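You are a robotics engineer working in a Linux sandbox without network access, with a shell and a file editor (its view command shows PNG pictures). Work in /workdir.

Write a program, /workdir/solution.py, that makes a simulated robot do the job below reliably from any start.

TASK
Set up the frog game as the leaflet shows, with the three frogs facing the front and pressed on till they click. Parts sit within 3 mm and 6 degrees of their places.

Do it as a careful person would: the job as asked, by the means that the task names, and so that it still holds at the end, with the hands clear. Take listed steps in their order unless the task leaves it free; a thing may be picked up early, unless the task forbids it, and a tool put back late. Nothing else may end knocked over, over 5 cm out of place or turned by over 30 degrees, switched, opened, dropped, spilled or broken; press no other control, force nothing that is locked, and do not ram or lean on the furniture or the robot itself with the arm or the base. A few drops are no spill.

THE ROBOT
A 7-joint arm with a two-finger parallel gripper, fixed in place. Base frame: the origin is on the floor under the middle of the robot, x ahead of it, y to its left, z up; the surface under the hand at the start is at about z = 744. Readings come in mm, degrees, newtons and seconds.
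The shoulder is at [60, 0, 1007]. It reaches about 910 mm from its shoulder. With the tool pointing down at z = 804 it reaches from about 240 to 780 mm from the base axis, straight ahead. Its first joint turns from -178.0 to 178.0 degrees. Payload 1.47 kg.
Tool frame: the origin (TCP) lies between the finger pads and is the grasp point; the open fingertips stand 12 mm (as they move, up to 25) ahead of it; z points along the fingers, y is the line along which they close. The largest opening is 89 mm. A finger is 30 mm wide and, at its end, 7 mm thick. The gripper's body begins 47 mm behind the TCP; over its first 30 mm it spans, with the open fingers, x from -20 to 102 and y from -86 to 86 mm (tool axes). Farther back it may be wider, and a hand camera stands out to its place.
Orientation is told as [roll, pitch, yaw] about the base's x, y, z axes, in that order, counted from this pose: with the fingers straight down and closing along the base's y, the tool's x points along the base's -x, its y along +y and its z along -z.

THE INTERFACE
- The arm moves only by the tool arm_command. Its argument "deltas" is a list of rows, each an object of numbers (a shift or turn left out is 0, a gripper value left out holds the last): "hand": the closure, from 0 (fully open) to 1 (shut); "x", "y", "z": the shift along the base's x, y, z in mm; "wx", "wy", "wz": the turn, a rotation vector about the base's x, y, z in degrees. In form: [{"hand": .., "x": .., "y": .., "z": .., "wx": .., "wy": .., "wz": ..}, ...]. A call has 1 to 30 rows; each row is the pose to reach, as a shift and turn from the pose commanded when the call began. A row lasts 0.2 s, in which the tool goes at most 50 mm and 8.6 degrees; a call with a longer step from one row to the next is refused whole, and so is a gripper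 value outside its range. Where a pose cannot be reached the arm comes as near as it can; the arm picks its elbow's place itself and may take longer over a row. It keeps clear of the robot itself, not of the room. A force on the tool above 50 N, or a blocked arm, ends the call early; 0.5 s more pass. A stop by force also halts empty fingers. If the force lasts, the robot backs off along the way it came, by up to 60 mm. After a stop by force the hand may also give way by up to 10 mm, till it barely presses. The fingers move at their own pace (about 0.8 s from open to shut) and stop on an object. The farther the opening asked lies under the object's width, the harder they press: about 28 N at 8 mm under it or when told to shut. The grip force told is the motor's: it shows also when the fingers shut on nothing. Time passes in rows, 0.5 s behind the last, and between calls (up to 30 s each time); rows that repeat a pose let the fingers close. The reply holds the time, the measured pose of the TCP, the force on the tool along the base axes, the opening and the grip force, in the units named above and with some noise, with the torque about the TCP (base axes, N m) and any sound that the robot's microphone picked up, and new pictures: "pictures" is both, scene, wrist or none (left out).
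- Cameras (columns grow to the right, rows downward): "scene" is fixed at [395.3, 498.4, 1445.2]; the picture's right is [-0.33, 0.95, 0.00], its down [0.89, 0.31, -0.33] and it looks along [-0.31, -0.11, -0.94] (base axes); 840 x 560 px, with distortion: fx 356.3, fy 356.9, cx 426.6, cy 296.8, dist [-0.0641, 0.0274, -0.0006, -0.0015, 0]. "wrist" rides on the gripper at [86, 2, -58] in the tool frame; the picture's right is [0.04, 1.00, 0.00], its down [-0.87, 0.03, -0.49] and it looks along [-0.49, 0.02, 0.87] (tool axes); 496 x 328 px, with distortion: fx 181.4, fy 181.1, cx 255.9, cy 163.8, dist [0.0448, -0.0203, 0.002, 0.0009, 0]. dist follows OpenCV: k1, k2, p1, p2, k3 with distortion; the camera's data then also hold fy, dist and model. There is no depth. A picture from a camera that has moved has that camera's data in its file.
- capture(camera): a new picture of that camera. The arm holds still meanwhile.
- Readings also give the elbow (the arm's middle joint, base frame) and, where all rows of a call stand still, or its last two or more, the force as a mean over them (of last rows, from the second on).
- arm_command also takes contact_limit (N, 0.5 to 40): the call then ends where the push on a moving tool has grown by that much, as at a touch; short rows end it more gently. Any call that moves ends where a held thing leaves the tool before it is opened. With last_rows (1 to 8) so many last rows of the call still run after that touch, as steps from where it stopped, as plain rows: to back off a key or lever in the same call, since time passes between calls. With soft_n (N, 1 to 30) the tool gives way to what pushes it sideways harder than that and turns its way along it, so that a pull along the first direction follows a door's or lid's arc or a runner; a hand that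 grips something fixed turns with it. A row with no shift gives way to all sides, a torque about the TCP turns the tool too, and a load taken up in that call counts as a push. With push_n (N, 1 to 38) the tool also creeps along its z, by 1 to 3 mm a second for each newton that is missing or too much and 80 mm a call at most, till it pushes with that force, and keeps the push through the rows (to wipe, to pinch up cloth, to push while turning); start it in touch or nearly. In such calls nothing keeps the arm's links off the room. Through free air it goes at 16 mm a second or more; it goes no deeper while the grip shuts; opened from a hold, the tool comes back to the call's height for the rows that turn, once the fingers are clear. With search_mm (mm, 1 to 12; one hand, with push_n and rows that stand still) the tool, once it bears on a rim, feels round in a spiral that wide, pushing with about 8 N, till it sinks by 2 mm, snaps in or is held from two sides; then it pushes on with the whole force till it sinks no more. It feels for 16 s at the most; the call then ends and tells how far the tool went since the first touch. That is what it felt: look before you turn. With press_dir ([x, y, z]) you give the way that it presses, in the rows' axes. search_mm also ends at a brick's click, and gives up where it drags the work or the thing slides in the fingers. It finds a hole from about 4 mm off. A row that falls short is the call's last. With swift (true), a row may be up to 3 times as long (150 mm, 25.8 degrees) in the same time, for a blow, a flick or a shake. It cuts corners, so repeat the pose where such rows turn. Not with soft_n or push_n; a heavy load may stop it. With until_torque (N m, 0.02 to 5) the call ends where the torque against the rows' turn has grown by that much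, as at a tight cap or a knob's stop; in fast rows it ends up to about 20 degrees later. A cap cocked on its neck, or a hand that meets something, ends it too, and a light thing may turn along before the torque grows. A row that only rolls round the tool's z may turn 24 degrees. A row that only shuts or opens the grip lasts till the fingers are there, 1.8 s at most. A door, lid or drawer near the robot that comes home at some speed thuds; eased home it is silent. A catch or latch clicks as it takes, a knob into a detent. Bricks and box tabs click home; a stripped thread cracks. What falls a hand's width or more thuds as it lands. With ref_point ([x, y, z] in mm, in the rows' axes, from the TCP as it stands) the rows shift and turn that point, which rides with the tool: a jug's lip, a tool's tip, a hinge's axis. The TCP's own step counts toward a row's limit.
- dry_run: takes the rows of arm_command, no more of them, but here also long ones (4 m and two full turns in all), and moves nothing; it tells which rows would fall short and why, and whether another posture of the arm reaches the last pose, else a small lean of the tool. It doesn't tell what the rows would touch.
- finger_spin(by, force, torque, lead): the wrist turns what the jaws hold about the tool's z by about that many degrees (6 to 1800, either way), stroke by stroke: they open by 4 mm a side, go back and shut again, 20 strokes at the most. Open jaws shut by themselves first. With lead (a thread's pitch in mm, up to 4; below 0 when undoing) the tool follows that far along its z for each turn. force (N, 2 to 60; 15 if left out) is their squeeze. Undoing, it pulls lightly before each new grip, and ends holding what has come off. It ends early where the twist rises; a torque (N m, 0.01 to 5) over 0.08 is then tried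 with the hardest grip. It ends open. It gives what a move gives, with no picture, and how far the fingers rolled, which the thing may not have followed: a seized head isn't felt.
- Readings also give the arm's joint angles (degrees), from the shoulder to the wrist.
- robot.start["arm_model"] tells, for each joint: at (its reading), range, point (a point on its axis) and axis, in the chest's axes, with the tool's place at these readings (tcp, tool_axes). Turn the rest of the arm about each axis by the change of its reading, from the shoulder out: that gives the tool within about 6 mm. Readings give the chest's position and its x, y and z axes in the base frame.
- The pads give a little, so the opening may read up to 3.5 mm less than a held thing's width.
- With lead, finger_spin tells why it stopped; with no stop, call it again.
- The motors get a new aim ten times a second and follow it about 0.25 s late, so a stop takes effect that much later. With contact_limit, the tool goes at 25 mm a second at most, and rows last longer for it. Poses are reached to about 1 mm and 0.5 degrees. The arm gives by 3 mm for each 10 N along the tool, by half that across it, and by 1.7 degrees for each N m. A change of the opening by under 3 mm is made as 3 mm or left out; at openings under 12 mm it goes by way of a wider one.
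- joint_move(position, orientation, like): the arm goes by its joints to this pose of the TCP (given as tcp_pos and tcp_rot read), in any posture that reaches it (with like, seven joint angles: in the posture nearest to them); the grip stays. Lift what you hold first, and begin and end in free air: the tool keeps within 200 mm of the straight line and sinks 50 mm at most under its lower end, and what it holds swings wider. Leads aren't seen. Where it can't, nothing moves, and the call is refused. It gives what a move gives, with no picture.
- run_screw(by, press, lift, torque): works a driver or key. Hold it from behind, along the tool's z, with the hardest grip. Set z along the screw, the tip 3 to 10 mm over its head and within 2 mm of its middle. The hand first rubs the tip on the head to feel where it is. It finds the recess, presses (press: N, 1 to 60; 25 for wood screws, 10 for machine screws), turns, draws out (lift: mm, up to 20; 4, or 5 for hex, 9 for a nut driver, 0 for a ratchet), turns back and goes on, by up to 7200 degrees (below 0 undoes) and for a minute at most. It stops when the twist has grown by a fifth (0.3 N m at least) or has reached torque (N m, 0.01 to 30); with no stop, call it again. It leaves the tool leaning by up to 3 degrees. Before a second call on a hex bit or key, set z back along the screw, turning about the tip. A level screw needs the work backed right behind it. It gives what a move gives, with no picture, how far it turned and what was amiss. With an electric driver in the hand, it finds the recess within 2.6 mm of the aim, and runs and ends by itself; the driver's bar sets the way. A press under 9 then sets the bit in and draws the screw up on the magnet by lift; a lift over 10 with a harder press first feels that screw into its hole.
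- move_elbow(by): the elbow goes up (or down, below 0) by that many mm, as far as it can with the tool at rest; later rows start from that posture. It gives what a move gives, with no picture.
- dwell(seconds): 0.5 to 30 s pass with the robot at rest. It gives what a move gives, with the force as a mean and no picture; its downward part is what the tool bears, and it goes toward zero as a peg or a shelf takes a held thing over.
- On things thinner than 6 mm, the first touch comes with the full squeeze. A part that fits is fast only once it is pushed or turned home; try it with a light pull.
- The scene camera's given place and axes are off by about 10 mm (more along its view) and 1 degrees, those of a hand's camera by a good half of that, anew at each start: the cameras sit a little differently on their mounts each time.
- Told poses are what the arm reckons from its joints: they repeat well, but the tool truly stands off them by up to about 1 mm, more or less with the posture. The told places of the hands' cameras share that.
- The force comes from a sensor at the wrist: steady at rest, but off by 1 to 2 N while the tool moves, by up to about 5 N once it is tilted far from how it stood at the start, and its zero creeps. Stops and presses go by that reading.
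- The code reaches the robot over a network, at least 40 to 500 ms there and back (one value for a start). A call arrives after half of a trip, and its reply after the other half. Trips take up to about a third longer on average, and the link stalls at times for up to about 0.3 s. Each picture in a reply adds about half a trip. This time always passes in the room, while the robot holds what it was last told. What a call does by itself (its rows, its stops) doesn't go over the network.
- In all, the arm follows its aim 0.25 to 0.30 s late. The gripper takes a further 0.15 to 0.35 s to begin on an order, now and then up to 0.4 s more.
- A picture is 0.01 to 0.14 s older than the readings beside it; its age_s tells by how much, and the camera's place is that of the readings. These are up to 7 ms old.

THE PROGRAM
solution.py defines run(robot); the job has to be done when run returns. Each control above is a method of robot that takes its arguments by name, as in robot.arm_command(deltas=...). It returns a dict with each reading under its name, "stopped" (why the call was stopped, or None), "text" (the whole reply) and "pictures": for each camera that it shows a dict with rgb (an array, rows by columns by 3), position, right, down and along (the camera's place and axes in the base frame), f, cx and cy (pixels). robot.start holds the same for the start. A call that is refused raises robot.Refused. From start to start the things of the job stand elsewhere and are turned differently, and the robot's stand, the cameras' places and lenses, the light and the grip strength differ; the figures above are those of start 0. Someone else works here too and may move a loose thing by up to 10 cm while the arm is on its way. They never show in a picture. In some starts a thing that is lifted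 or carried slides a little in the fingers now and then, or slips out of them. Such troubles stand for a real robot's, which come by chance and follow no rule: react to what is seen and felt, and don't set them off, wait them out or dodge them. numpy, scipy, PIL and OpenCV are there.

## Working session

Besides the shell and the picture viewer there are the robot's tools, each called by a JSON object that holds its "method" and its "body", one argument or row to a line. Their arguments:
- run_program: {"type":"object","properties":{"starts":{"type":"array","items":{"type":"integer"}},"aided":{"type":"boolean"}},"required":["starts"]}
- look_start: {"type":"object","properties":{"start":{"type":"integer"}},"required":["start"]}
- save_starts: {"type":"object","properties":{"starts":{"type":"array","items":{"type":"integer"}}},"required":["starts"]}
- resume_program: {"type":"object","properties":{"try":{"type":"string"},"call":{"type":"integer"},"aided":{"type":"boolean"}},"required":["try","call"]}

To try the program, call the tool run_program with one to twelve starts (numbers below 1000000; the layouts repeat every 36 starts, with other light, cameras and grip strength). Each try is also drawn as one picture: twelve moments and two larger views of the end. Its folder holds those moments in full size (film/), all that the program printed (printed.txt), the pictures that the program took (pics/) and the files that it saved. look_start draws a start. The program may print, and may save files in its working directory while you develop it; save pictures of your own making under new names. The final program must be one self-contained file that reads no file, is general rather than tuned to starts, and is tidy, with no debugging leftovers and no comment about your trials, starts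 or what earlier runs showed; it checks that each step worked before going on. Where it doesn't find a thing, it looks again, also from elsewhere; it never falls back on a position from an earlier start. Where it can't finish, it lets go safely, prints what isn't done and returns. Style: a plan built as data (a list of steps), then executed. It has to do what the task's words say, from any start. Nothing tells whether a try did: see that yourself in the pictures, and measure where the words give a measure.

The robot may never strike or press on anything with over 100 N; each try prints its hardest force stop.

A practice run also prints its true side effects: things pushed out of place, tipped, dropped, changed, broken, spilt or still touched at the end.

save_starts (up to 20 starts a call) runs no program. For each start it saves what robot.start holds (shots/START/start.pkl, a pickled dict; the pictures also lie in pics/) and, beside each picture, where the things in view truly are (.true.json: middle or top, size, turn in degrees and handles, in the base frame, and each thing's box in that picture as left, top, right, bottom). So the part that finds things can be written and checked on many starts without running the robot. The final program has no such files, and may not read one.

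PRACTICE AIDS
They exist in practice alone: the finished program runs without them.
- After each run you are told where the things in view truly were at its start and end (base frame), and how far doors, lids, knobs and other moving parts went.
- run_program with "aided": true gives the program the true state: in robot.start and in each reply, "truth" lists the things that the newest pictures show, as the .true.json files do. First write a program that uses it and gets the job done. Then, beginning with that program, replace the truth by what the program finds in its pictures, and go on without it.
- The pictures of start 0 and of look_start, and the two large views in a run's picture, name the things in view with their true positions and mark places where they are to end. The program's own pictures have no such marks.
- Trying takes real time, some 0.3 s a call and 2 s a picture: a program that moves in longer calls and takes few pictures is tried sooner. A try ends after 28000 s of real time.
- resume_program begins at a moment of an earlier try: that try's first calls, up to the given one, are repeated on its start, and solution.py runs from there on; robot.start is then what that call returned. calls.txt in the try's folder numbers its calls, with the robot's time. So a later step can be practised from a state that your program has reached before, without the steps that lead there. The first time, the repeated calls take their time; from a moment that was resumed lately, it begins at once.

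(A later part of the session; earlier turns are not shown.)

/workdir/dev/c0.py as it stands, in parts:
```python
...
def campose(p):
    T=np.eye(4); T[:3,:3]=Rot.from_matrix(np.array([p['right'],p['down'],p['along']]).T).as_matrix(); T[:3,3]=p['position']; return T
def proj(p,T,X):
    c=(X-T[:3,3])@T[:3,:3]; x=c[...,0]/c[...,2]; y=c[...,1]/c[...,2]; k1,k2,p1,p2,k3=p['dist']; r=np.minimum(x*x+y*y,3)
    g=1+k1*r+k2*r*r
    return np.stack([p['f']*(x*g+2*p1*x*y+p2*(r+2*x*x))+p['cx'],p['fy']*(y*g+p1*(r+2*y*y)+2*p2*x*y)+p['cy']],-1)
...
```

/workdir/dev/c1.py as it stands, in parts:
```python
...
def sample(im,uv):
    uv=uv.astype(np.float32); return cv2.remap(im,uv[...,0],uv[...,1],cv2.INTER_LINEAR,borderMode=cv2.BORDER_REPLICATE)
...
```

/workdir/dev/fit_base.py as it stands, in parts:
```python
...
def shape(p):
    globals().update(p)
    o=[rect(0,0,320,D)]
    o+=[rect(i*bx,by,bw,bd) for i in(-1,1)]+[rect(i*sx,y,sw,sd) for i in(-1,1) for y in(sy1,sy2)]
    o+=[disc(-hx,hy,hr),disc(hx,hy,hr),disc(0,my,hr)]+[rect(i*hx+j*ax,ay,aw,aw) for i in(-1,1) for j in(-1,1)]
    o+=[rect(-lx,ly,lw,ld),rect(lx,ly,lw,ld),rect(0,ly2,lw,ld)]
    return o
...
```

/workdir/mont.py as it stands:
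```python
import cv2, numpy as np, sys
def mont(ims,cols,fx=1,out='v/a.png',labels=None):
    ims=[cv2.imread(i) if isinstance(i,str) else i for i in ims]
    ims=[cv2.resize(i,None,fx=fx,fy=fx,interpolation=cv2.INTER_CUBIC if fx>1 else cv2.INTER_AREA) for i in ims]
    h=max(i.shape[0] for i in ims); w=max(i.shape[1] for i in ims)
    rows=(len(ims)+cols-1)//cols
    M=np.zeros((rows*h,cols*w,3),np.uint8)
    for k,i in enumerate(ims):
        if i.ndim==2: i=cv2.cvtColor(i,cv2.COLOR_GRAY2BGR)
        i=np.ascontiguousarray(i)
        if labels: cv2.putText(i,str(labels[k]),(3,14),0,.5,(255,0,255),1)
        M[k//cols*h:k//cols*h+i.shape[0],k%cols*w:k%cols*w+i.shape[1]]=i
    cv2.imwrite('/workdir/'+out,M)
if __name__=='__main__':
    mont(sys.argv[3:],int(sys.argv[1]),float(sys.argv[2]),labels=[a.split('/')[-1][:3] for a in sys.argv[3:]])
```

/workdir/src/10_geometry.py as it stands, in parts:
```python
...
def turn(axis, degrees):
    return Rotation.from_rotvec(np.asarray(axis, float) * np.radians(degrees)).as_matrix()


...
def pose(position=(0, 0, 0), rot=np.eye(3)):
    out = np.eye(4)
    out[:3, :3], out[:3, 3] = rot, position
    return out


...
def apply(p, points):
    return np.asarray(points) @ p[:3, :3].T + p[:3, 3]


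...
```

View /workdir/v/a.png

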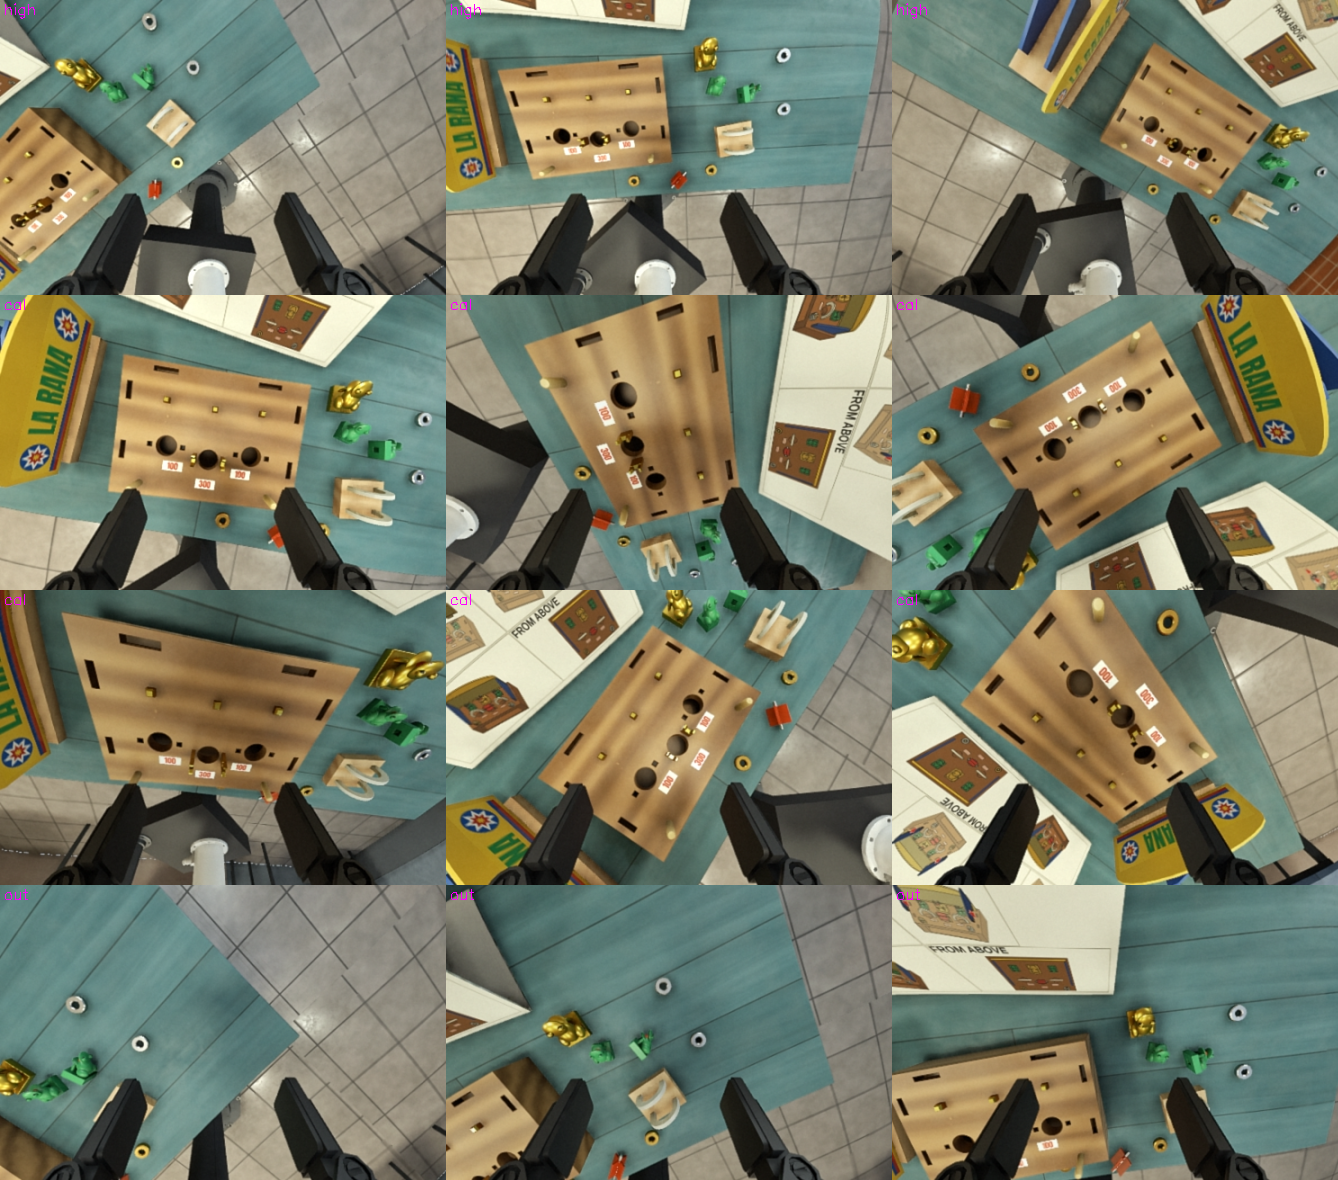

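{"method": "run_program", "body": {
  "starts": [111,113,114,116,120,122,126,129,130,135,138,142],
  "aided": true
}}

```text
start 111: the program ran to its end; ended at 58 s after 36 calls; force stops 0; side effects: none; picture: runs/013_start111/film.png
truly, at the start (base frame, mm): yellow back board middle [202.0, 576.0, 816.0], turned -140.0 degrees; blue side board middle [168.0, 620.0, 796.0], turned 40.0 degrees; blue side board middle [132.0, 663.0, 796.0], turned 40.0 degrees; red paddle wheel middle [307.0, 311.0, 761.0], turned 31.0 degrees; white arch middle [563.0, 212.0, 783.0], turned 142.0 degrees; white arch middle [592.0, 249.0, 783.0], turned 142.0 degrees; gold throwing ring middle [475.0, 103.0, 752.0], turned 105.0 degrees; gold throwing ring middle [213.0, 407.0, 752.0], turned 140.0 degrees; silver throwing ring middle [566.0, 69.0, 752.0], turned -76.0 degrees; silver throwing ring middle [578.0, 325.0, 752.0], turned -30.0 degrees; large gold frog middle [667.0, 409.0, 778.0], turned -68.0 degrees; small green frog middle [728.0, 269.0, 764.0], turned -129.0 degrees; small green frog middle [597.0, 124.0, 764.0], turned 37.0 degrees; arch holder middle [577.0, 230.0, 757.0], turned -38.0 degrees; frog game base middle [407.0, 448.0, 799.0], turned -46.0 degrees
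truly, at the end (base frame, mm): yellow back board middle [202.0, 576.0, 816.0], turned -140.0 degrees; blue side board middle [168.0, 620.0, 796.0], turned 40.0 degrees; blue side board middle [132.0, 663.0, 796.0], turned 40.0 degrees; red paddle wheel middle [307.0, 311.0, 761.0], turned 31.0 degrees; white arch middle [563.0, 212.0, 783.0], turned 142.0 degrees; white arch middle [592.0, 249.0, 783.0], turned 142.0 degrees; gold throwing ring middle [475.0, 103.0, 752.0], turned 105.0 degrees; gold throwing ring middle [213.0, 407.0, 752.0], turned 140.0 degrees; silver throwing ring middle [566.0, 69.0, 752.0], turned -76.0 degrees; silver throwing ring middle [578.0, 325.0, 752.0], turned -30.0 degrees; large gold frog middle [667.0, 409.0, 778.0], turned -68.0 degrees; small green frog middle [728.0, 269.0, 764.0], turned -129.0 degrees; small green frog middle [597.0, 124.0, 764.0], turned 37.0 degrees; slotted board holder middle [166.0, 619.0, 757.0], turned -50.0 degrees; frog game base middle [407.0, 448.0, 799.0], turned -46.0 degrees
noik cal

start 113: the program ran to its end; ended at 60 s after 36 calls; force stops 0; side effects: none; picture: runs/013_start113/film.png
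truly, at the start (base frame, mm): yellow back board middle [219.0, 572.0, 798.0], turned -166.0 degrees; blue side board middle [208.0, 626.0, 779.0], turned 13.0 degrees; blue side board middle [195.0, 680.0, 779.0], turned 14.0 degrees; red paddle wheel middle [564.0, 480.0, 744.0], turned 122.0 degrees; white arch middle [494.0, 109.0, 766.0], turned 105.0 degrees; white arch middle [538.0, 121.0, 766.0], turned 105.0 degrees; gold throwing ring middle [550.0, 28.0, 736.0], turned 90.0 degrees; gold throwing ring middle [374.0, 236.0, 736.0], turned -144.0 degrees; silver throwing ring middle [895.0, 155.0, 736.0], turned -96.0 degrees; silver throwing ring middle [396.0, 194.0, 736.0], turned 22.0 degrees; large gold frog middle [631.0, 226.0, 753.0], turned -113.0 degrees; small green frog middle [674.0, 171.0, 754.0], turned -60.0 degrees; small green frog middle [747.0, 87.0, 747.0], turned -157.0 degrees; frog game base middle [439.0, 406.0, 782.0], turned -51.0 degrees; arch holder middle [516.0, 115.0, 740.0], turned -75.0 degrees
truly, at the end (base frame, mm): yellow back board middle [219.0, 572.0, 798.0], turned -166.0 degrees; blue side board middle [208.0, 626.0, 779.0], turned 13.0 degrees; blue side board middle [195.0, 680.0, 779.0], turned 14.0 degrees; red paddle wheel middle [564.0, 480.0, 744.0], turned 122.0 degrees; white arch middle [494.0, 109.0, 766.0], turned 105.0 degrees; white arch middle [538.0, 121.0, 766.0], turned 105.0 degrees; gold throwing ring middle [550.0, 28.0, 736.0], turned 90.0 degrees; gold throwing ring middle [374.0, 236.0, 736.0], turned -144.0 degrees; silver throwing ring middle [895.0, 155.0, 736.0], turned -96.0 degrees; silver throwing ring middle [396.0, 194.0, 736.0], turned 22.0 degrees; large gold frog middle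 [631.0, 226.0, 753.0], turned -113.0 degrees; small green frog middle [674.0, 171.0, 754.0], turned -60.0 degrees; small green frog middle [747.0, 87.0, 747.0], turned -157.0 degrees; slotted board holder middle [206.0, 626.0, 740.0], turned -76.0 degrees; frog game base middle [439.0, 406.0, 782.0], turned -51.0 degrees
noik cal

start 114: the program ran to its end; ended at 49 s after 36 calls; force stops 0; side effects: none; picture: runs/013_start114/film.png
truly, at the start (base frame, mm): yellow back board middle [196.0, 553.0, 797.0], turned -135.0 degrees; blue side board middle [159.0, 593.0, 778.0], turned 45.0 degrees; blue side board middle [121.0, 632.0, 778.0], turned 45.0 degrees; red paddle wheel middle [442.0, 259.0, 744.0], turned -11.0 degrees; white arch middle [615.0, 225.0, 766.0], turned 163.0 degrees; white arch middle [628.0, 268.0, 766.0], turned 163.0 degrees; gold throwing ring middle [789.0, 402.0, 736.0], turned -142.0 degrees; gold throwing ring middle [713.0, 137.0, 736.0], turned -68.0 degrees; silver throwing ring middle [638.0, 98.0, 736.0], turned -141.0 degrees; silver throwing ring middle [461.0, 206.0, 736.0], turned 43.0 degrees; large gold frog middle [685.0, 326.0, 760.0], turned -53.0 degrees; small green frog middle [705.0, 462.0, 747.0], turned 102.0 degrees; small green frog middle [582.0, 380.0, 754.0], turned 23.0 degrees
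truly, at the end (base frame, mm): yellow back board middle [196.0, 553.0, 797.0], turned -135.0 degrees; blue side board middle [159.0, 593.0, 778.0], turned 45.0 degrees; blue side board middle [121.0, 632.0, 778.0], turned 45.0 degrees; red paddle wheel middle [442.0, 259.0, 744.0], turned -11.0 degrees; white arch middle [615.0, 225.0, 766.0], turned 163.0 degrees; white arch middle [628.0, 268.0, 766.0], turned 163.0 degrees; gold throwing ring middle [789.0, 402.0, 736.0], turned -142.0 degrees; gold throwing ring middle [713.0, 137.0, 736.0], turned -68.0 degrees; silver throwing ring middle [638.0, 98.0, 736.0], turned -141.0 degrees; silver throwing ring middle [461.0, 206.0, 736.0], turned 43.0 degrees; large gold frog middle [685.0, 326.0, 760.0], turned -53.0 degrees; small green frog middle [705.0, 462.0, 747.0], turned 102.0 degrees; small green frog middle [582.0, 380.0, 754.0], turned 23.0 degrees; slotted board holder middle [158.0, 592.0, 740.0], turned -45.0 degrees; frog game base middle [409.0, 481.0, 781.0], turned -31.0 degrees
noik cal

start 116: the program ran to its end; ended at 57 s after 36 calls; force stops 0; side effects: none; picture: runs/013_start116/film.png
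truly, at the start (base frame, mm): yellow back board middle [215.0, 582.0, 805.0], turned -141.0 degrees; blue side board middle [180.0, 628.0, 785.0], turned 39.0 degrees; blue side board middle [144.0, 673.0, 785.0], turned 39.0 degrees; red paddle wheel middle [320.0, 320.0, 749.0], turned 119.0 degrees; white arch middle [591.0, 90.0, 771.0], turned 145.0 degrees; white arch middle [618.0, 129.0, 771.0], turned 145.0 degrees; gold throwing ring middle [509.0, 188.0, 740.0], turned -27.0 degrees; gold throwing ring middle [661.0, 223.0, 740.0], turned -136.0 degrees; silver throwing ring middle [819.0, 282.0, 740.0], turned -9.0 degrees; silver throwing ring middle [632.0, 478.0, 740.0], turned 60.0 degrees; large gold frog middle [621.0, 306.0, 766.0], turned -12.0 degrees; small green frog middle [766.0, 334.0, 752.0], turned 40.0 degrees; small green frog middle [741.0, 211.0, 752.0], turned -22.0 degrees; frog game base middle [428.0, 447.0, 787.0], turned -45.0 degrees; slotted board holder middle [179.0, 627.0, 745.0], turned -51.0 degrees
truly, at the end (base frame, mm): yellow back board middle [215.0, 582.0, 805.0], turned -141.0 degrees; blue side board middle [180.0, 628.0, 785.0], turned 39.0 degrees; blue side board middle [144.0, 673.0, 785.0], turned 39.0 degrees; red paddle wheel middle [320.0, 320.0, 749.0], turned 119.0 degrees; white arch middle [591.0, 90.0, 771.0], turned 145.0 degrees; white arch middle [618.0, 129.0, 771.0], turned 145.0 degrees; gold throwing ring middle [509.0, 188.0, 740.0], turned -27.0 degrees; gold throwing ring middle [661.0, 223.0, 740.0], turned -136.0 degrees; silver throwing ring middle [819.0, 282.0, 740.0], turned -9.0 degrees; silver throwing ring middle [632.0, 478.0, 740.0], turned 60.0 degrees; large gold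 frog middle [621.0, 306.0, 766.0], turned -12.0 degrees; small green frog middle [766.0, 334.0, 752.0], turned 40.0 degrees; small green frog middle [741.0, 211.0, 752.0], turned -22.0 degrees; slotted board holder middle [179.0, 627.0, 745.0], turned -51.0 degrees; frog game base middle [428.0, 447.0, 787.0], turned -45.0 degrees
noik cal

start 120: the program ran to its end; ended at 63 s after 38 calls; force stops 0; side effects: none; picture: runs/013_start120/film.png
truly, at the start (base frame, mm): yellow back board middle [469.0, 140.0, 803.0], turned 164.0 degrees; blue side board middle [487.0, 194.0, 784.0], turned -16.0 degrees; blue side board middle [503.0, 249.0, 784.0], turned -16.0 degrees; red paddle wheel middle [392.0, -347.0, 748.0], turned 169.0 degrees; white arch middle [302.0, -504.0, 770.0], turned 73.0 degrees; white arch middle [347.0, -517.0, 770.0], turned 73.0 degrees; gold throwing ring middle [325.0, -633.0, 739.0], turned 177.0 degrees; gold throwing ring middle [278.0, -112.0, 739.0], turned 97.0 degrees; silver throwing ring middle [652.0, -124.0, 739.0], turned 134.0 degrees; silver throwing ring middle [602.0, -499.0, 739.0], turned 27.0 degrees; large gold frog middle [511.0, -447.0, 757.0], turned -149.0 degrees; small green frog middle [510.0, -539.0, 751.0], turned -7.0 degrees; small green frog middle [426.0, -502.0, 751.0], turned 16.0 degrees; frog game base middle [474.0, -147.0, 786.0], turned -112.0 degrees
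truly, at the end (base frame, mm): yellow back board middle [469.0, 140.0, 803.0], turned 164.0 degrees; blue side board middle [487.0, 194.0, 784.0], turned -16.0 degrees; blue side board middle [503.0, 249.0, 784.0], turned -16.0 degrees; red paddle wheel middle [392.0, -347.0, 748.0], turned 169.0 degrees; white arch middle [302.0, -504.0, 770.0], turned 73.0 degrees; white arch middle [347.0, -517.0, 770.0], turned 73.0 degrees; gold throwing ring middle [325.0, -633.0, 739.0], turned 177.0 degrees; gold throwing ring middle [278.0, -112.0, 739.0], turned 97.0 degrees; silver throwing ring middle [652.0, -124.0, 739.0], turned 134.0 degrees; silver throwing ring middle [602.0, -499.0, 739.0], turned 27.0 degrees; large gold frog middle [511.0, -447.0, 757.0], turned -149.0 degrees; small green frog middle [510.0, -539.0, 751.0], turned -7.0 degrees; small green frog middle [426.0, -502.0, 751.0], turned 16.0 degrees; slotted board holder middle [485.0, 195.0, 744.0], turned -106.0 degrees; leaflet middle [805.0, -148.0, 869.0], turned -97.0 degrees; frog game base middle [474.0, -147.0, 786.0], turned -112.0 degrees

start 122: the program ran to its end; ended at 54 s after 38 calls; force stops 0; side effects: none; picture: runs/013_start122/film.png
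truly, at the start (base frame, mm): yellow back board middle [125.0, 703.0, 806.0], turned -128.0 degrees; blue side board middle [81.0, 739.0, 787.0], turned 52.0 degrees; blue side board middle [37.0, 774.0, 787.0], turned 52.0 degrees; red paddle wheel middle [192.0, 283.0, 752.0], turned -78.0 degrees; white arch middle [524.0, 135.0, 774.0], turned 150.0 degrees; white arch middle [548.0, 176.0, 774.0], turned 150.0 degrees; gold throwing ring middle [389.0, 107.0, 743.0], turned -82.0 degrees; gold throwing ring middle [633.0, 422.0, 743.0], turned 29.0 degrees; silver throwing ring middle [313.0, 206.0, 743.0], turned 39.0 degrees; silver throwing ring middle [431.0, 516.0, 743.0], turned 10.0 degrees; large gold frog middle [554.0, 379.0, 768.0], turned 128.0 degrees; small green frog middle [432.0, 298.0, 761.0], turned -170.0 degrees; small green frog middle [621.0, 257.0, 761.0], turned -24.0 degrees; arch holder middle [536.0, 155.0, 748.0], turned -30.0 degrees; frog game base middle [265.0, 441.0, 789.0], turned -46.0 degrees
truly, at the end (base frame, mm): yellow back board middle [125.0, 703.0, 806.0], turned -128.0 degrees; blue side board middle [81.0, 739.0, 787.0], turned 52.0 degrees; blue side board middle [37.0, 774.0, 787.0], turned 52.0 degrees; red paddle wheel middle [192.0, 283.0, 752.0], turned -78.0 degrees; white arch middle [524.0, 135.0, 774.0], turned 150.0 degrees; white arch middle [548.0, 176.0, 774.0], turned 150.0 degrees; gold throwing ring middle [389.0, 107.0, 743.0], turned -82.0 degrees; gold throwing ring middle [633.0, 422.0, 743.0], turned 29.0 degrees; silver throwing ring middle [313.0, 206.0, 743.0], turned 39.0 degrees; silver throwing ring middle [431.0, 516.0, 743.0], turned 10.0 degrees; large gold frog middle [554.0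, 379.0, 768.0], turned 128.0 degrees; small green frog middle [432.0, 298.0, 761.0], turned -170.0 degrees; small green frog middle [621.0, 257.0, 761.0], turned -24.0 degrees; slotted board holder middle [80.0, 738.0, 748.0], turned -38.0 degrees; frog game base middle [265.0, 441.0, 789.0], turned -46.0 degrees

start 126: the program ran to its end; ended at 65 s after 38 calls; force stops 0; side effects: none; picture: runs/013_start126/film.png
truly, at the start (base frame, mm): yellow back board middle [231.0, 566.0, 811.0], turned -126.0 degrees; blue side board middle [187.0, 600.0, 792.0], turned 54.0 degrees; blue side board middle [141.0, 633.0, 792.0], turned 54.0 degrees; red paddle wheel middle [589.0, 31.0, 756.0], turned 41.0 degrees; white arch middle [651.0, 109.0, 778.0], turned 152.0 degrees; white arch middle [673.0, 151.0, 778.0], turned 152.0 degrees; gold throwing ring middle [520.0, 106.0, 747.0], turned 103.0 degrees; gold throwing ring middle [768.0, 22.0, 747.0], turned -150.0 degrees; silver throwing ring middle [804.0, 110.0, 747.0], turned -41.0 degrees; silver throwing ring middle [725.0, 278.0, 747.0], turned 37.0 degrees; large gold frog middle [787.0, 267.0, 773.0], turned 70.0 degrees; small green frog middle [622.0, 280.0, 766.0], turned 148.0 degrees; small green frog middle [680.0, 234.0, 766.0], turned 34.0 degrees
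truly, at the end (base frame, mm): yellow back board middle [231.0, 566.0, 811.0], turned -126.0 degrees; blue side board middle [187.0, 600.0, 792.0], turned 54.0 degrees; blue side board middle [141.0, 633.0, 792.0], turned 54.0 degrees; red paddle wheel middle [589.0, 31.0, 756.0], turned 41.0 degrees; white arch middle [651.0, 109.0, 778.0], turned 152.0 degrees; white arch middle [673.0, 151.0, 778.0], turned 152.0 degrees; gold throwing ring middle [520.0, 106.0, 747.0], turned 103.0 degrees; gold throwing ring middle [768.0, 22.0, 747.0], turned -150.0 degrees; silver throwing ring middle [804.0, 110.0, 747.0], turned -41.0 degrees; silver throwing ring middle [725.0, 278.0, 747.0], turned 37.0 degrees; large gold frog middle [787.0, 267.0, 773.0], turned 70.0 degrees; small green frog middle [622.0, 280.0, 766.0], turned 148.0 degrees; small green frog middle [680.0, 234.0, 766.0], turned 34.0 degrees; slotted board holder middle [185.0, 599.0, 752.0], turned -36.0 degrees; frog game base middle [423.0, 347.0, 794.0], turned -77.0 degrees

start 129: the program ran to its end; ended at 55 s after 36 calls; force stops 0; side effects: none; picture: runs/013_start129/film.png
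truly, at the start (base frame, mm): yellow back board middle [248.0, 574.0, 809.0], turned -116.0 degrees; blue side board middle [197.0, 601.0, 790.0], turned 64.0 degrees; blue side board middle [145.0, 626.0, 790.0], turned 64.0 degrees; red paddle wheel middle [429.0, 139.0, 753.0], turned -56.0 degrees; white arch middle [606.0, 125.0, 776.0], turned 125.0 degrees; white arch middle [645.0, 153.0, 776.0], turned 125.0 degrees; gold throwing ring middle [770.0, 78.0, 744.0], turned -172.0 degrees; gold throwing ring middle [234.0, 355.0, 744.0], turned -106.0 degrees; silver throwing ring middle [671.0, -1.0, 744.0], turned 144.0 degrees; silver throwing ring middle [566.0, 55.0, 744.0], turned -169.0 degrees; large gold frog middle [750.0, 258.0, 762.0], turned 30.0 degrees; small green frog middle [604.0, 246.0, 763.0], turned -101.0 degrees; small green frog middle [827.0, 284.0, 756.0], turned 114.0 degrees; arch holder middle [626.0, 139.0, 749.0], turned -55.0 degrees
truly, at the end (base frame, mm): yellow back board middle [248.0, 574.0, 809.0], turned -116.0 degrees; blue side board middle [197.0, 601.0, 790.0], turned 64.0 degrees; blue side board middle [145.0, 626.0, 790.0], turned 64.0 degrees; red paddle wheel middle [429.0, 139.0, 753.0], turned -56.0 degrees; white arch middle [606.0, 125.0, 776.0], turned 125.0 degrees; white arch middle [645.0, 153.0, 776.0], turned 125.0 degrees; gold throwing ring middle [770.0, 78.0, 744.0], turned -172.0 degrees; gold throwing ring middle [234.0, 355.0, 744.0], turned -106.0 degrees; silver throwing ring middle [671.0, -1.0, 744.0], turned 144.0 degrees; silver throwing ring middle [566.0, 55.0, 744.0], turned -169.0 degrees; large gold frog middle [750.0, 258.0, 762.0], turned 30.0 degrees; small green frog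 middle [604.0, 246.0, 763.0], turned -101.0 degrees; small green frog middle [827.0, 284.0, 756.0], turned 114.0 degrees; slotted board holder middle [196.0, 599.0, 749.0], turned -26.0 degrees; frog game base middle [433.0, 415.0, 792.0], turned -66.0 degrees
noik cal

start 130: the program ran to its end; ended at 59 s after 38 calls; force stops 0; side effects: none; picture: runs/013_start130/film.png
truly, at the start (base frame, mm): yellow back board middle [267.0, 514.0, 810.0], turned -147.0 degrees; blue side board middle [238.0, 562.0, 791.0], turned 33.0 degrees; blue side board middle [207.0, 609.0, 791.0], turned 33.0 degrees; red paddle wheel middle [787.0, 177.0, 755.0], turned 15.0 degrees; white arch middle [559.0, 8.0, 777.0], turned 143.0 degrees; white arch middle [587.0, 45.0, 777.0], turned 143.0 degrees; gold throwing ring middle [284.0, 211.0, 746.0], turned 64.0 degrees; gold throwing ring middle [453.0, -23.0, 746.0], turned -12.0 degrees; silver throwing ring middle [720.0, -34.0, 746.0], turned -11.0 degrees; silver throwing ring middle [392.0, 49.0, 746.0], turned -165.0 degrees; large gold frog middle [515.0, 143.0, 772.0], turned -11.0 degrees; small green frog middle [668.0, 263.0, 765.0], turned -87.0 degrees; small green frog middle [735.0, 96.0, 765.0], turned 11.0 degrees; frog game base middle [390.0, 312.0, 793.0], turned -49.0 degrees; slotted board holder middle [236.0, 561.0, 751.0], turned -57.0 degrees
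truly, at the end (base frame, mm): yellow back board middle [267.0, 514.0, 810.0], turned -147.0 degrees; blue side board middle [238.0, 562.0, 791.0], turned 33.0 degrees; blue side board middle [207.0, 609.0, 791.0], turned 33.0 degrees; red paddle wheel middle [787.0, 177.0, 755.0], turned 15.0 degrees; white arch middle [559.0, 8.0, 777.0], turned 143.0 degrees; white arch middle [587.0, 45.0, 777.0], turned 143.0 degrees; gold throwing ring middle [284.0, 211.0, 746.0], turned 64.0 degrees; gold throwing ring middle [453.0, -23.0, 746.0], turned -12.0 degrees; silver throwing ring middle [720.0, -34.0, 746.0], turned -11.0 degrees; silver throwing ring middle [392.0, 49.0, 746.0], turned -165.0 degrees; large gold frog middle [515.0, 143.0, 772.0], turned -11.0 degrees; small green frog middle [668.0, 263.0, 765.0], turned -87.0 degrees; small green frog middle [735.0, 96.0, 765.0], turned 11.0 degrees; slotted board holder middle [236.0, 561.0, 751.0], turned -57.0 degrees; frog game base middle [390.0, 312.0, 793.0], turned -49.0 degrees; leaflet middle [572.0, 605.0, 866.0], turned -50.0 degrees

start 135: the program ran to its end; ended at 50 s after 36 calls; force stops 0; side effects: none; picture: runs/013_start135/film.png
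truly, at the start (base frame, mm): yellow back board middle [165.0, 596.0, 809.0], turned -134.0 degrees; blue side board middle [125.0, 638.0, 789.0], turned 46.0 degrees; blue side board middle [84.0, 678.0, 789.0], turned 46.0 degrees; red paddle wheel middle [682.0, 315.0, 752.0], turned 96.0 degrees; white arch middle [516.0, 117.0, 775.0], turned 136.0 degrees; white arch middle [549.0, 151.0, 775.0], turned 136.0 degrees; gold throwing ring middle [178.0, 421.0, 743.0], turned -111.0 degrees; gold throwing ring middle [475.0, 201.0, 743.0], turned 91.0 degrees; silver throwing ring middle [487.0, 587.0, 743.0], turned 10.0 degrees; silver throwing ring middle [623.0, 36.0, 743.0], turned 71.0 degrees; large gold frog middle [612.0, 384.0, 769.0], turned -23.0 degrees; small green frog middle [537.0, 276.0, 762.0], turned -76.0 degrees; small green frog middle [618.0, 245.0, 755.0], turned 91.0 degrees; frog game base middle [376.0, 465.0, 791.0], turned -60.0 degrees; slotted board holder middle [124.0, 637.0, 748.0], turned -44.0 degrees
truly, at the end (base frame, mm): yellow back board middle [165.0, 596.0, 809.0], turned -134.0 degrees; blue side board middle [125.0, 638.0, 789.0], turned 46.0 degrees; blue side board middle [84.0, 678.0, 789.0], turned 46.0 degrees; red paddle wheel middle [682.0, 315.0, 752.0], turned 96.0 degrees; white arch middle [516.0, 117.0, 775.0], turned 136.0 degrees; white arch middle [549.0, 151.0, 775.0], turned 136.0 degrees; gold throwing ring middle [178.0, 421.0, 743.0], turned -111.0 degrees; gold throwing ring middle [475.0, 201.0, 743.0], turned 91.0 degrees; silver throwing ring middle [487.0, 587.0, 743.0], turned 10.0 degrees; silver throwing ring middle [623.0, 36.0, 743.0], turned 71.0 degrees; large gold frog middle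 [612.0, 384.0, 769.0], turned -23.0 degrees; small green frog middle [537.0, 276.0, 762.0], turned -76.0 degrees; small green frog middle [618.0, 245.0, 755.0], turned 91.0 degrees; slotted board holder middle [124.0, 637.0, 748.0], turned -44.0 degrees; frog game base middle [376.0, 465.0, 791.0], turned -60.0 degrees
noik cal

start 138: the program ran to its end; ended at 59 s after 36 calls; force stops 0; side effects: none; picture: runs/013_start138/film.png
truly, at the start (base frame, mm): yellow back board middle [115.0, 687.0, 808.0], turned -145.0 degrees; blue side board middle [85.0, 733.0, 789.0], turned 35.0 degrees; blue side board middle [54.0, 778.0, 789.0], turned 35.0 degrees; red paddle wheel middle [288.0, 336.0, 754.0], turned -178.0 degrees; white arch middle [586.0, 177.0, 776.0], turned 132.0 degrees; white arch middle [620.0, 208.0, 776.0], turned 132.0 degrees; gold throwing ring middle [470.0, 347.0, 746.0], turned -118.0 degrees; gold throwing ring middle [621.0, 537.0, 746.0], turned 164.0 degrees; silver throwing ring middle [532.0, 164.0, 746.0], turned -105.0 degrees; silver throwing ring middle [585.0, 324.0, 746.0], turned 167.0 degrees; large gold frog middle [658.0, 382.0, 770.0], turned -59.0 degrees; small green frog middle [585.0, 415.0, 764.0], turned -19.0 degrees; small green frog middle [696.0, 321.0, 764.0], turned 44.0 degrees; arch holder middle [603.0, 192.0, 750.0], turned -48.0 degrees
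truly, at the end (base frame, mm): yellow back board middle [115.0, 687.0, 808.0], turned -145.0 degrees; blue side board middle [85.0, 733.0, 789.0], turned 35.0 degrees; blue side board middle [54.0, 778.0, 789.0], turned 35.0 degrees; red paddle wheel middle [288.0, 336.0, 754.0], turned -178.0 degrees; white arch middle [586.0, 177.0, 776.0], turned 132.0 degrees; white arch middle [620.0, 208.0, 776.0], turned 132.0 degrees; gold throwing ring middle [470.0, 347.0, 746.0], turned -118.0 degrees; gold throwing ring middle [621.0, 537.0, 746.0], turned 164.0 degrees; silver throwing ring middle [532.0, 164.0, 746.0], turned -105.0 degrees; silver throwing ring middle [585.0, 324.0, 746.0], turned 167.0 degrees; large gold frog middle [658.0, 382.0, 770.0], turned -59.0 degrees; small green frog middle [585.0, 415.0, 764.0], turned -19.0 degrees; small green frog middle [696.0, 321.0, 764.0], turned 44.0 degrees; slotted board holder middle [84.0, 732.0, 750.0], turned -55.0 degrees; frog game base middle [346.0, 513.0, 791.0], turned -4.0 degrees
noik cal

start 142: the program ran to its end; ended at 60 s after 38 calls; force stops 0; side effects: none; picture: runs/013_start142/film.png
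truly, at the start (base frame, mm): yellow back board middle [177.0, 587.0, 813.0], turned -152.0 degrees; blue side board middle [152.0, 639.0, 793.0], turned 28.0 degrees; blue side board middle [125.0, 690.0, 793.0], turned 28.0 degrees; red paddle wheel middle [654.0, 316.0, 757.0], turned 27.0 degrees; white arch middle [493.0, 117.0, 779.0], turned 153.0 degrees; white arch middle [515.0, 159.0, 779.0], turned 153.0 degrees; gold throwing ring middle [491.0, -14.0, 747.0], turned 6.0 degrees; gold throwing ring middle [303.0, 168.0, 747.0], turned -106.0 degrees; silver throwing ring middle [398.0, 104.0, 747.0], turned 133.0 degrees; silver throwing ring middle [215.0, 251.0, 747.0], turned 89.0 degrees; large gold frog middle [555.0, 273.0, 766.0], turned -42.0 degrees; small green frog middle [620.0, 183.0, 760.0], turned -133.0 degrees; small green frog middle [711.0, 211.0, 760.0], turned 87.0 degrees; frog game base middle [329.0, 383.0, 795.0], turned -33.0 degrees; slotted board holder middle [150.0, 638.0, 752.0], turned -62.0 degrees
truly, at the end (base frame, mm): yellow back board middle [177.0, 587.0, 813.0], turned -152.0 degrees; blue side board middle [152.0, 639.0, 793.0], turned 28.0 degrees; blue side board middle [125.0, 690.0, 793.0], turned 28.0 degrees; red paddle wheel middle [654.0, 316.0, 757.0], turned 27.0 degrees; white arch middle [493.0, 117.0, 779.0], turned 153.0 degrees; white arch middle [515.0, 159.0, 779.0], turned 153.0 degrees; gold throwing ring middle [491.0, -14.0, 747.0], turned 6.0 degrees; gold throwing ring middle [303.0, 168.0, 747.0], turned -106.0 degrees; silver throwing ring middle [398.0, 104.0, 747.0], turned 133.0 degrees; silver throwing ring middle [215.0, 251.0, 747.0], turned 89.0 degrees; large gold frog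 middle [555.0, 273.0, 766.0], turned -42.0 degrees; small green frog middle [620.0, 183.0, 760.0], turned -133.0 degrees; small green frog middle [711.0, 211.0, 760.0], turned 87.0 degrees; slotted board holder middle [150.0, 638.0, 752.0], turned -62.0 degrees; frog game base middle [329.0, 383.0, 795.0], turned -33.0 degrees
```

```bash
cd /workdir && python3 - <<'E'
import pickle,numpy as np,glob
from mont import mont
o=[];lab=[]
for f in sorted(glob.glob('runs/01[23]_*/log.pkl')):
    L=pickle.load(open(f,'rb'))
    o.append([l for l in L['log'] if l['tag']=='out'][3]['pic']['rgb'][...,::-1].copy()); lab.append(f[14:17])
    print(f[14:17],[ (t['centre'],t['size'],t['yaw']) for t in L['truth'] if t['name']=='leaflet'],L['start']['tcp_pos'],L['start']['tcp_rot'], round(L['start']['joint angles'][6]),L['log'][0]['pic']['f'])
mont(o,4,0.7,labels=lab)
E
```

```text
108 [([438.0, 642.0, 870.0], [400.0, 183.0, 253.0], -45.0)] [396.1, 239.4, 1046.7] [0.0, 0.0, 0.1] -142 191.8
109 [([506.0, 663.0, 886.0], [433.0, 199.0, 274.0], -47.0)] [181.6, 483.7, 1085.0] [0.0, 0.0, -0.1] -104 171.8
110 [([529.0, 608.0, 874.0], [443.0, 203.0, 280.0], -45.0)] [282.4, 417.4, 1010.8] [0.0, 0.0, 0.0] -118 137.1
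111 [([576.0, 724.0, 880.0], [421.0, 193.0, 266.0], -54.0)] [438.0, 152.5, 1035.5] [0.0, 0.0, 0.0] -138 131.3
113 [([632.0, 659.0, 862.0], [416.0, 191.0, 263.0], -46.0)] [430.7, 316.0, 1061.8] [0.0, 0.0, 0.0] -140 148.8
114 [([671.0, 708.0, 854.0], [390.0, 179.0, 246.0], -44.0)] [442.7, 35.6, 1107.7] [0.0, -0.1, -0.1] -146 170.2
116 [([687.0, 665.0, 877.0], [451.0, 207.0, 285.0], -52.0)] [259.8, 409.0, 1015.2] [0.0, -0.1, -0.1] -116 163.8
120 [([805.0, -148.0, 869.0], [426.0, 195.0, 269.0], -97.0)] [425.0, -142.3, 1077.9] [0.0, 0.1, -0.1] 155 184.0
122 [([527.0, 682.0, 862.0], [395.0, 181.0, 249.0], -41.0)] [368.7, 131.3, 1086.9] [0.1, 0.1, 0.0] -139 162.2
126 [([662.0, 585.0, 876.0], [422.0, 193.0, 266.0], -38.0)] [391.8, -4.7, 1096.6] [0.0, 0.0, -0.1] -139 157.1
129 [([656.0, 583.0, 865.0], [397.0, 182.0, 251.0], -59.0)] [461.5, 42.1, 1097.1] [0.1, 0.0, -0.3] -140 173.7
130 [([572.0, 605.0, 866.0], [394.0, 181.0, 249.0], -50.0)] [238.6, 289.8, 1072.2] [0.0, 0.1, -0.1] -122 171.6
135 [([651.0, 640.0, 878.0], [441.0, 202.0, 279.0], -50.0)] [152.8, 437.3, 1018.5] [0.0, 0.0, 0.0] -102 138.3
138 [([589.0, 754.0, 879.0], [437.0, 200.0, 276.0], -37.0)] [395.9, 102.2, 1044.7] [0.0, 0.0, -0.1] -144 197.5
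142 [([527.0, 659.0, 875.0], [421.0, 193.0, 266.0], -47.0)] [164.7, 361.8, 1019.3] [0.0, 0.0, 0.1] -106 136.8
```

View /workdir/v/a.png

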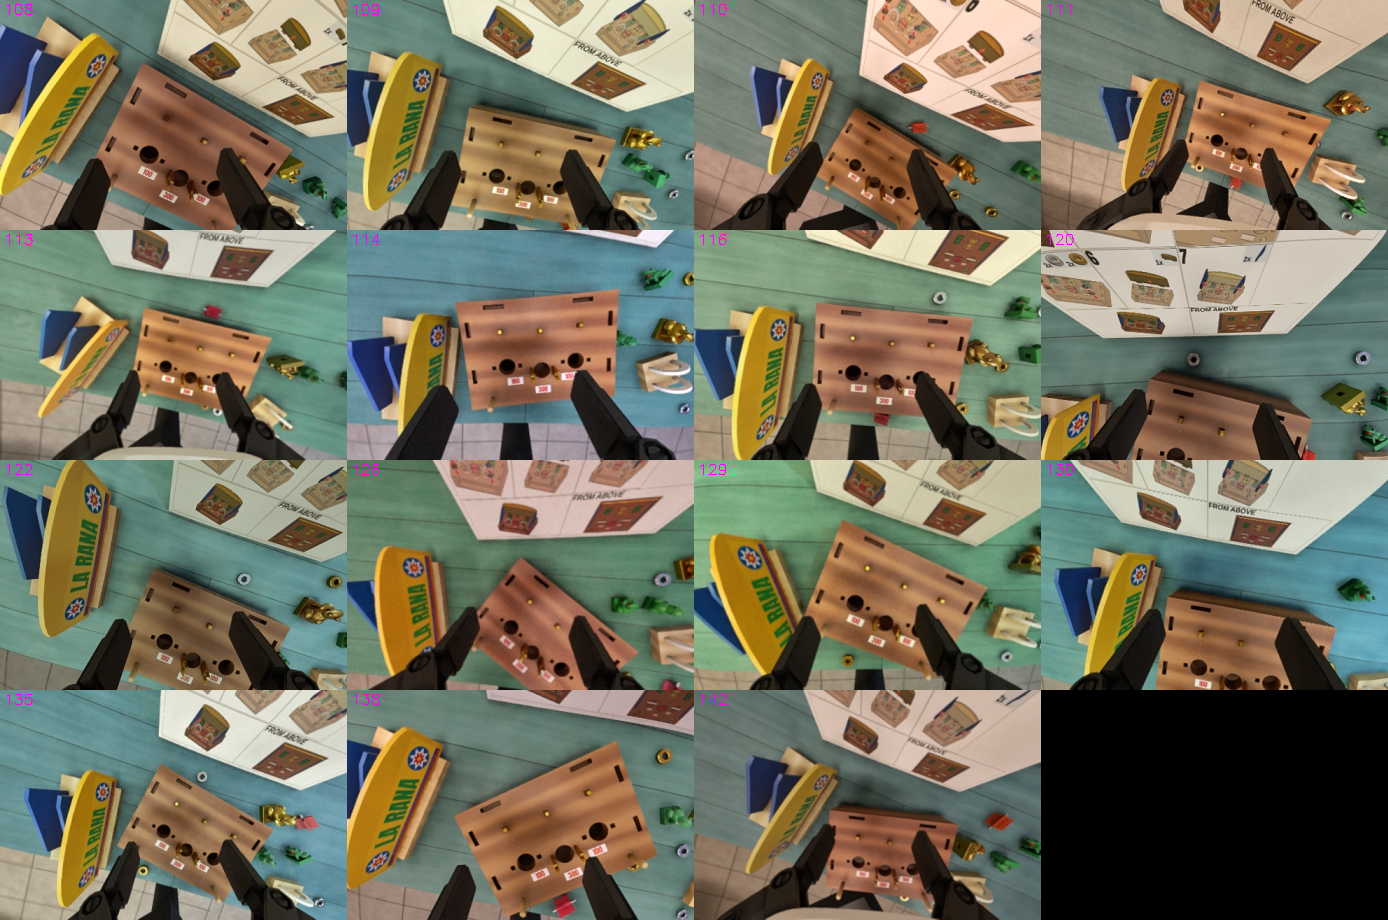

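```bash
cd /workdir && cat > dev/leaf.py <<'E'
from dev.c1 import *
import glob
o=[];lab=[]
for f in sorted(glob.glob('runs/01[23]_*/log.pkl')):
    L=pickle.load(open(f,'rb'))
    t=[t for t in L['truth'] if t['name']=='leaflet'][0]; T=pose(t['centre'],turn(Z,t['yaw'])); w,d,h=t['size']
    u,v=np.meshgrid(np.linspace(-.53,.53,345),np.linspace(.55,-.55,280))
    P=apply(T,np.stack([u*w,v*d,v*h],-1))
    best=np.zeros(u.shape); im=np.zeros(u.shape+(3,),np.uint8)
    for p in [l['pic'] for l in L['log']]+[L['start']['pictures']['scene']]:
        C=campose(p); uv=proj(p,C,P); H,W=p['rgb'].shape[:2]
        ok=(uv[...,0]>0)&(uv[...,0]<W-1)&(uv[...,1]>0)&(uv[...,1]<H*(.55 if W<600 else 1))&((P-C[:3,3])@C[:3,2]>20)
        a=np.minimum(np.linalg.norm(np.gradient(uv,axis=0),axis=2),np.linalg.norm(np.gradient(uv,axis=1),axis=2))*ok
        m=a>best*1.2; best[m]=a[m]; im[m]=sample(p['rgb'],uv)[m]
    o.append(im[...,::-1].copy()); lab.append(f[14:17])
mont(o,4,labels=lab)
E
python3 -m dev.leaf
```

```text
(no output)
```

View /workdir/v/a.png

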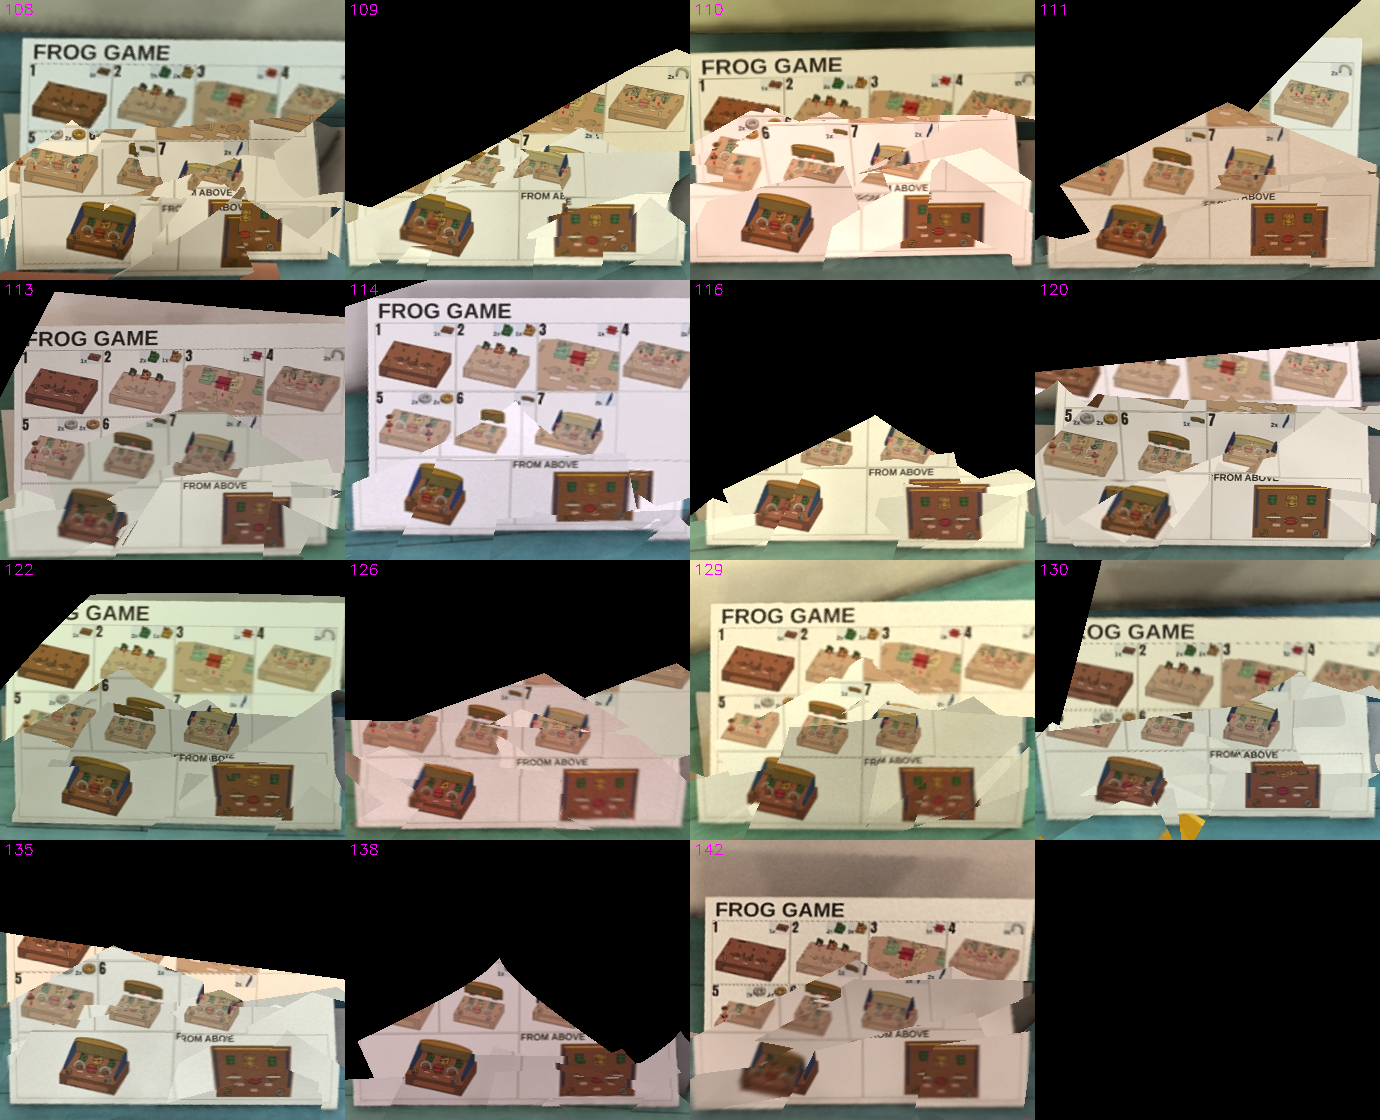

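```bash
cd /workdir && cat > dev/leaf.py <<'E'
from dev.c1 import *
import glob
o=[];lab=[]
for f in sorted(glob.glob('runs/01[23]_*/log.pkl')):
    L=pickle.load(open(f,'rb'))
    t=[t for t in L['truth'] if t['name']=='leaflet'][0]; T=pose(t['centre'],turn(Z,t['yaw'])); w,d,h=t['size']
    u,v=np.meshgrid(np.linspace(.08,.43,260),np.linspace(-.22,-.49,160))
    P=apply(T,np.stack([u*w,v*d,v*h],-1)); b=0
    for p in [l['pic'] for l in L['log']]:
        C=campose(p); uv=proj(p,C,P); H,W=p['rgb'].shape[:2]
        ok=(uv[...,0]>0)&(uv[...,0]<W-1)&(uv[...,1]>0)&(uv[...,1]<H*.55)&((P-C[:3,3])@C[:3,2]>20)
        a=(np.minimum(np.linalg.norm(np.gradient(uv,axis=0),axis=2),np.linalg.norm(np.gradient(uv,axis=1),axis=2))*ok).mean()*ok.mean()**4
        if a>b: b=a; im=sample(p['rgb'],uv)
    im=np.clip(im/np.percentile(im,85,axis=(0,1))*330,0,255).astype(np.uint8)
    o.append(im[...,::-1].copy()); lab.append(f[14:17])
mont(o,5,labels=lab)
E
python3 -m dev.leaf
```

```text
(no output)
```

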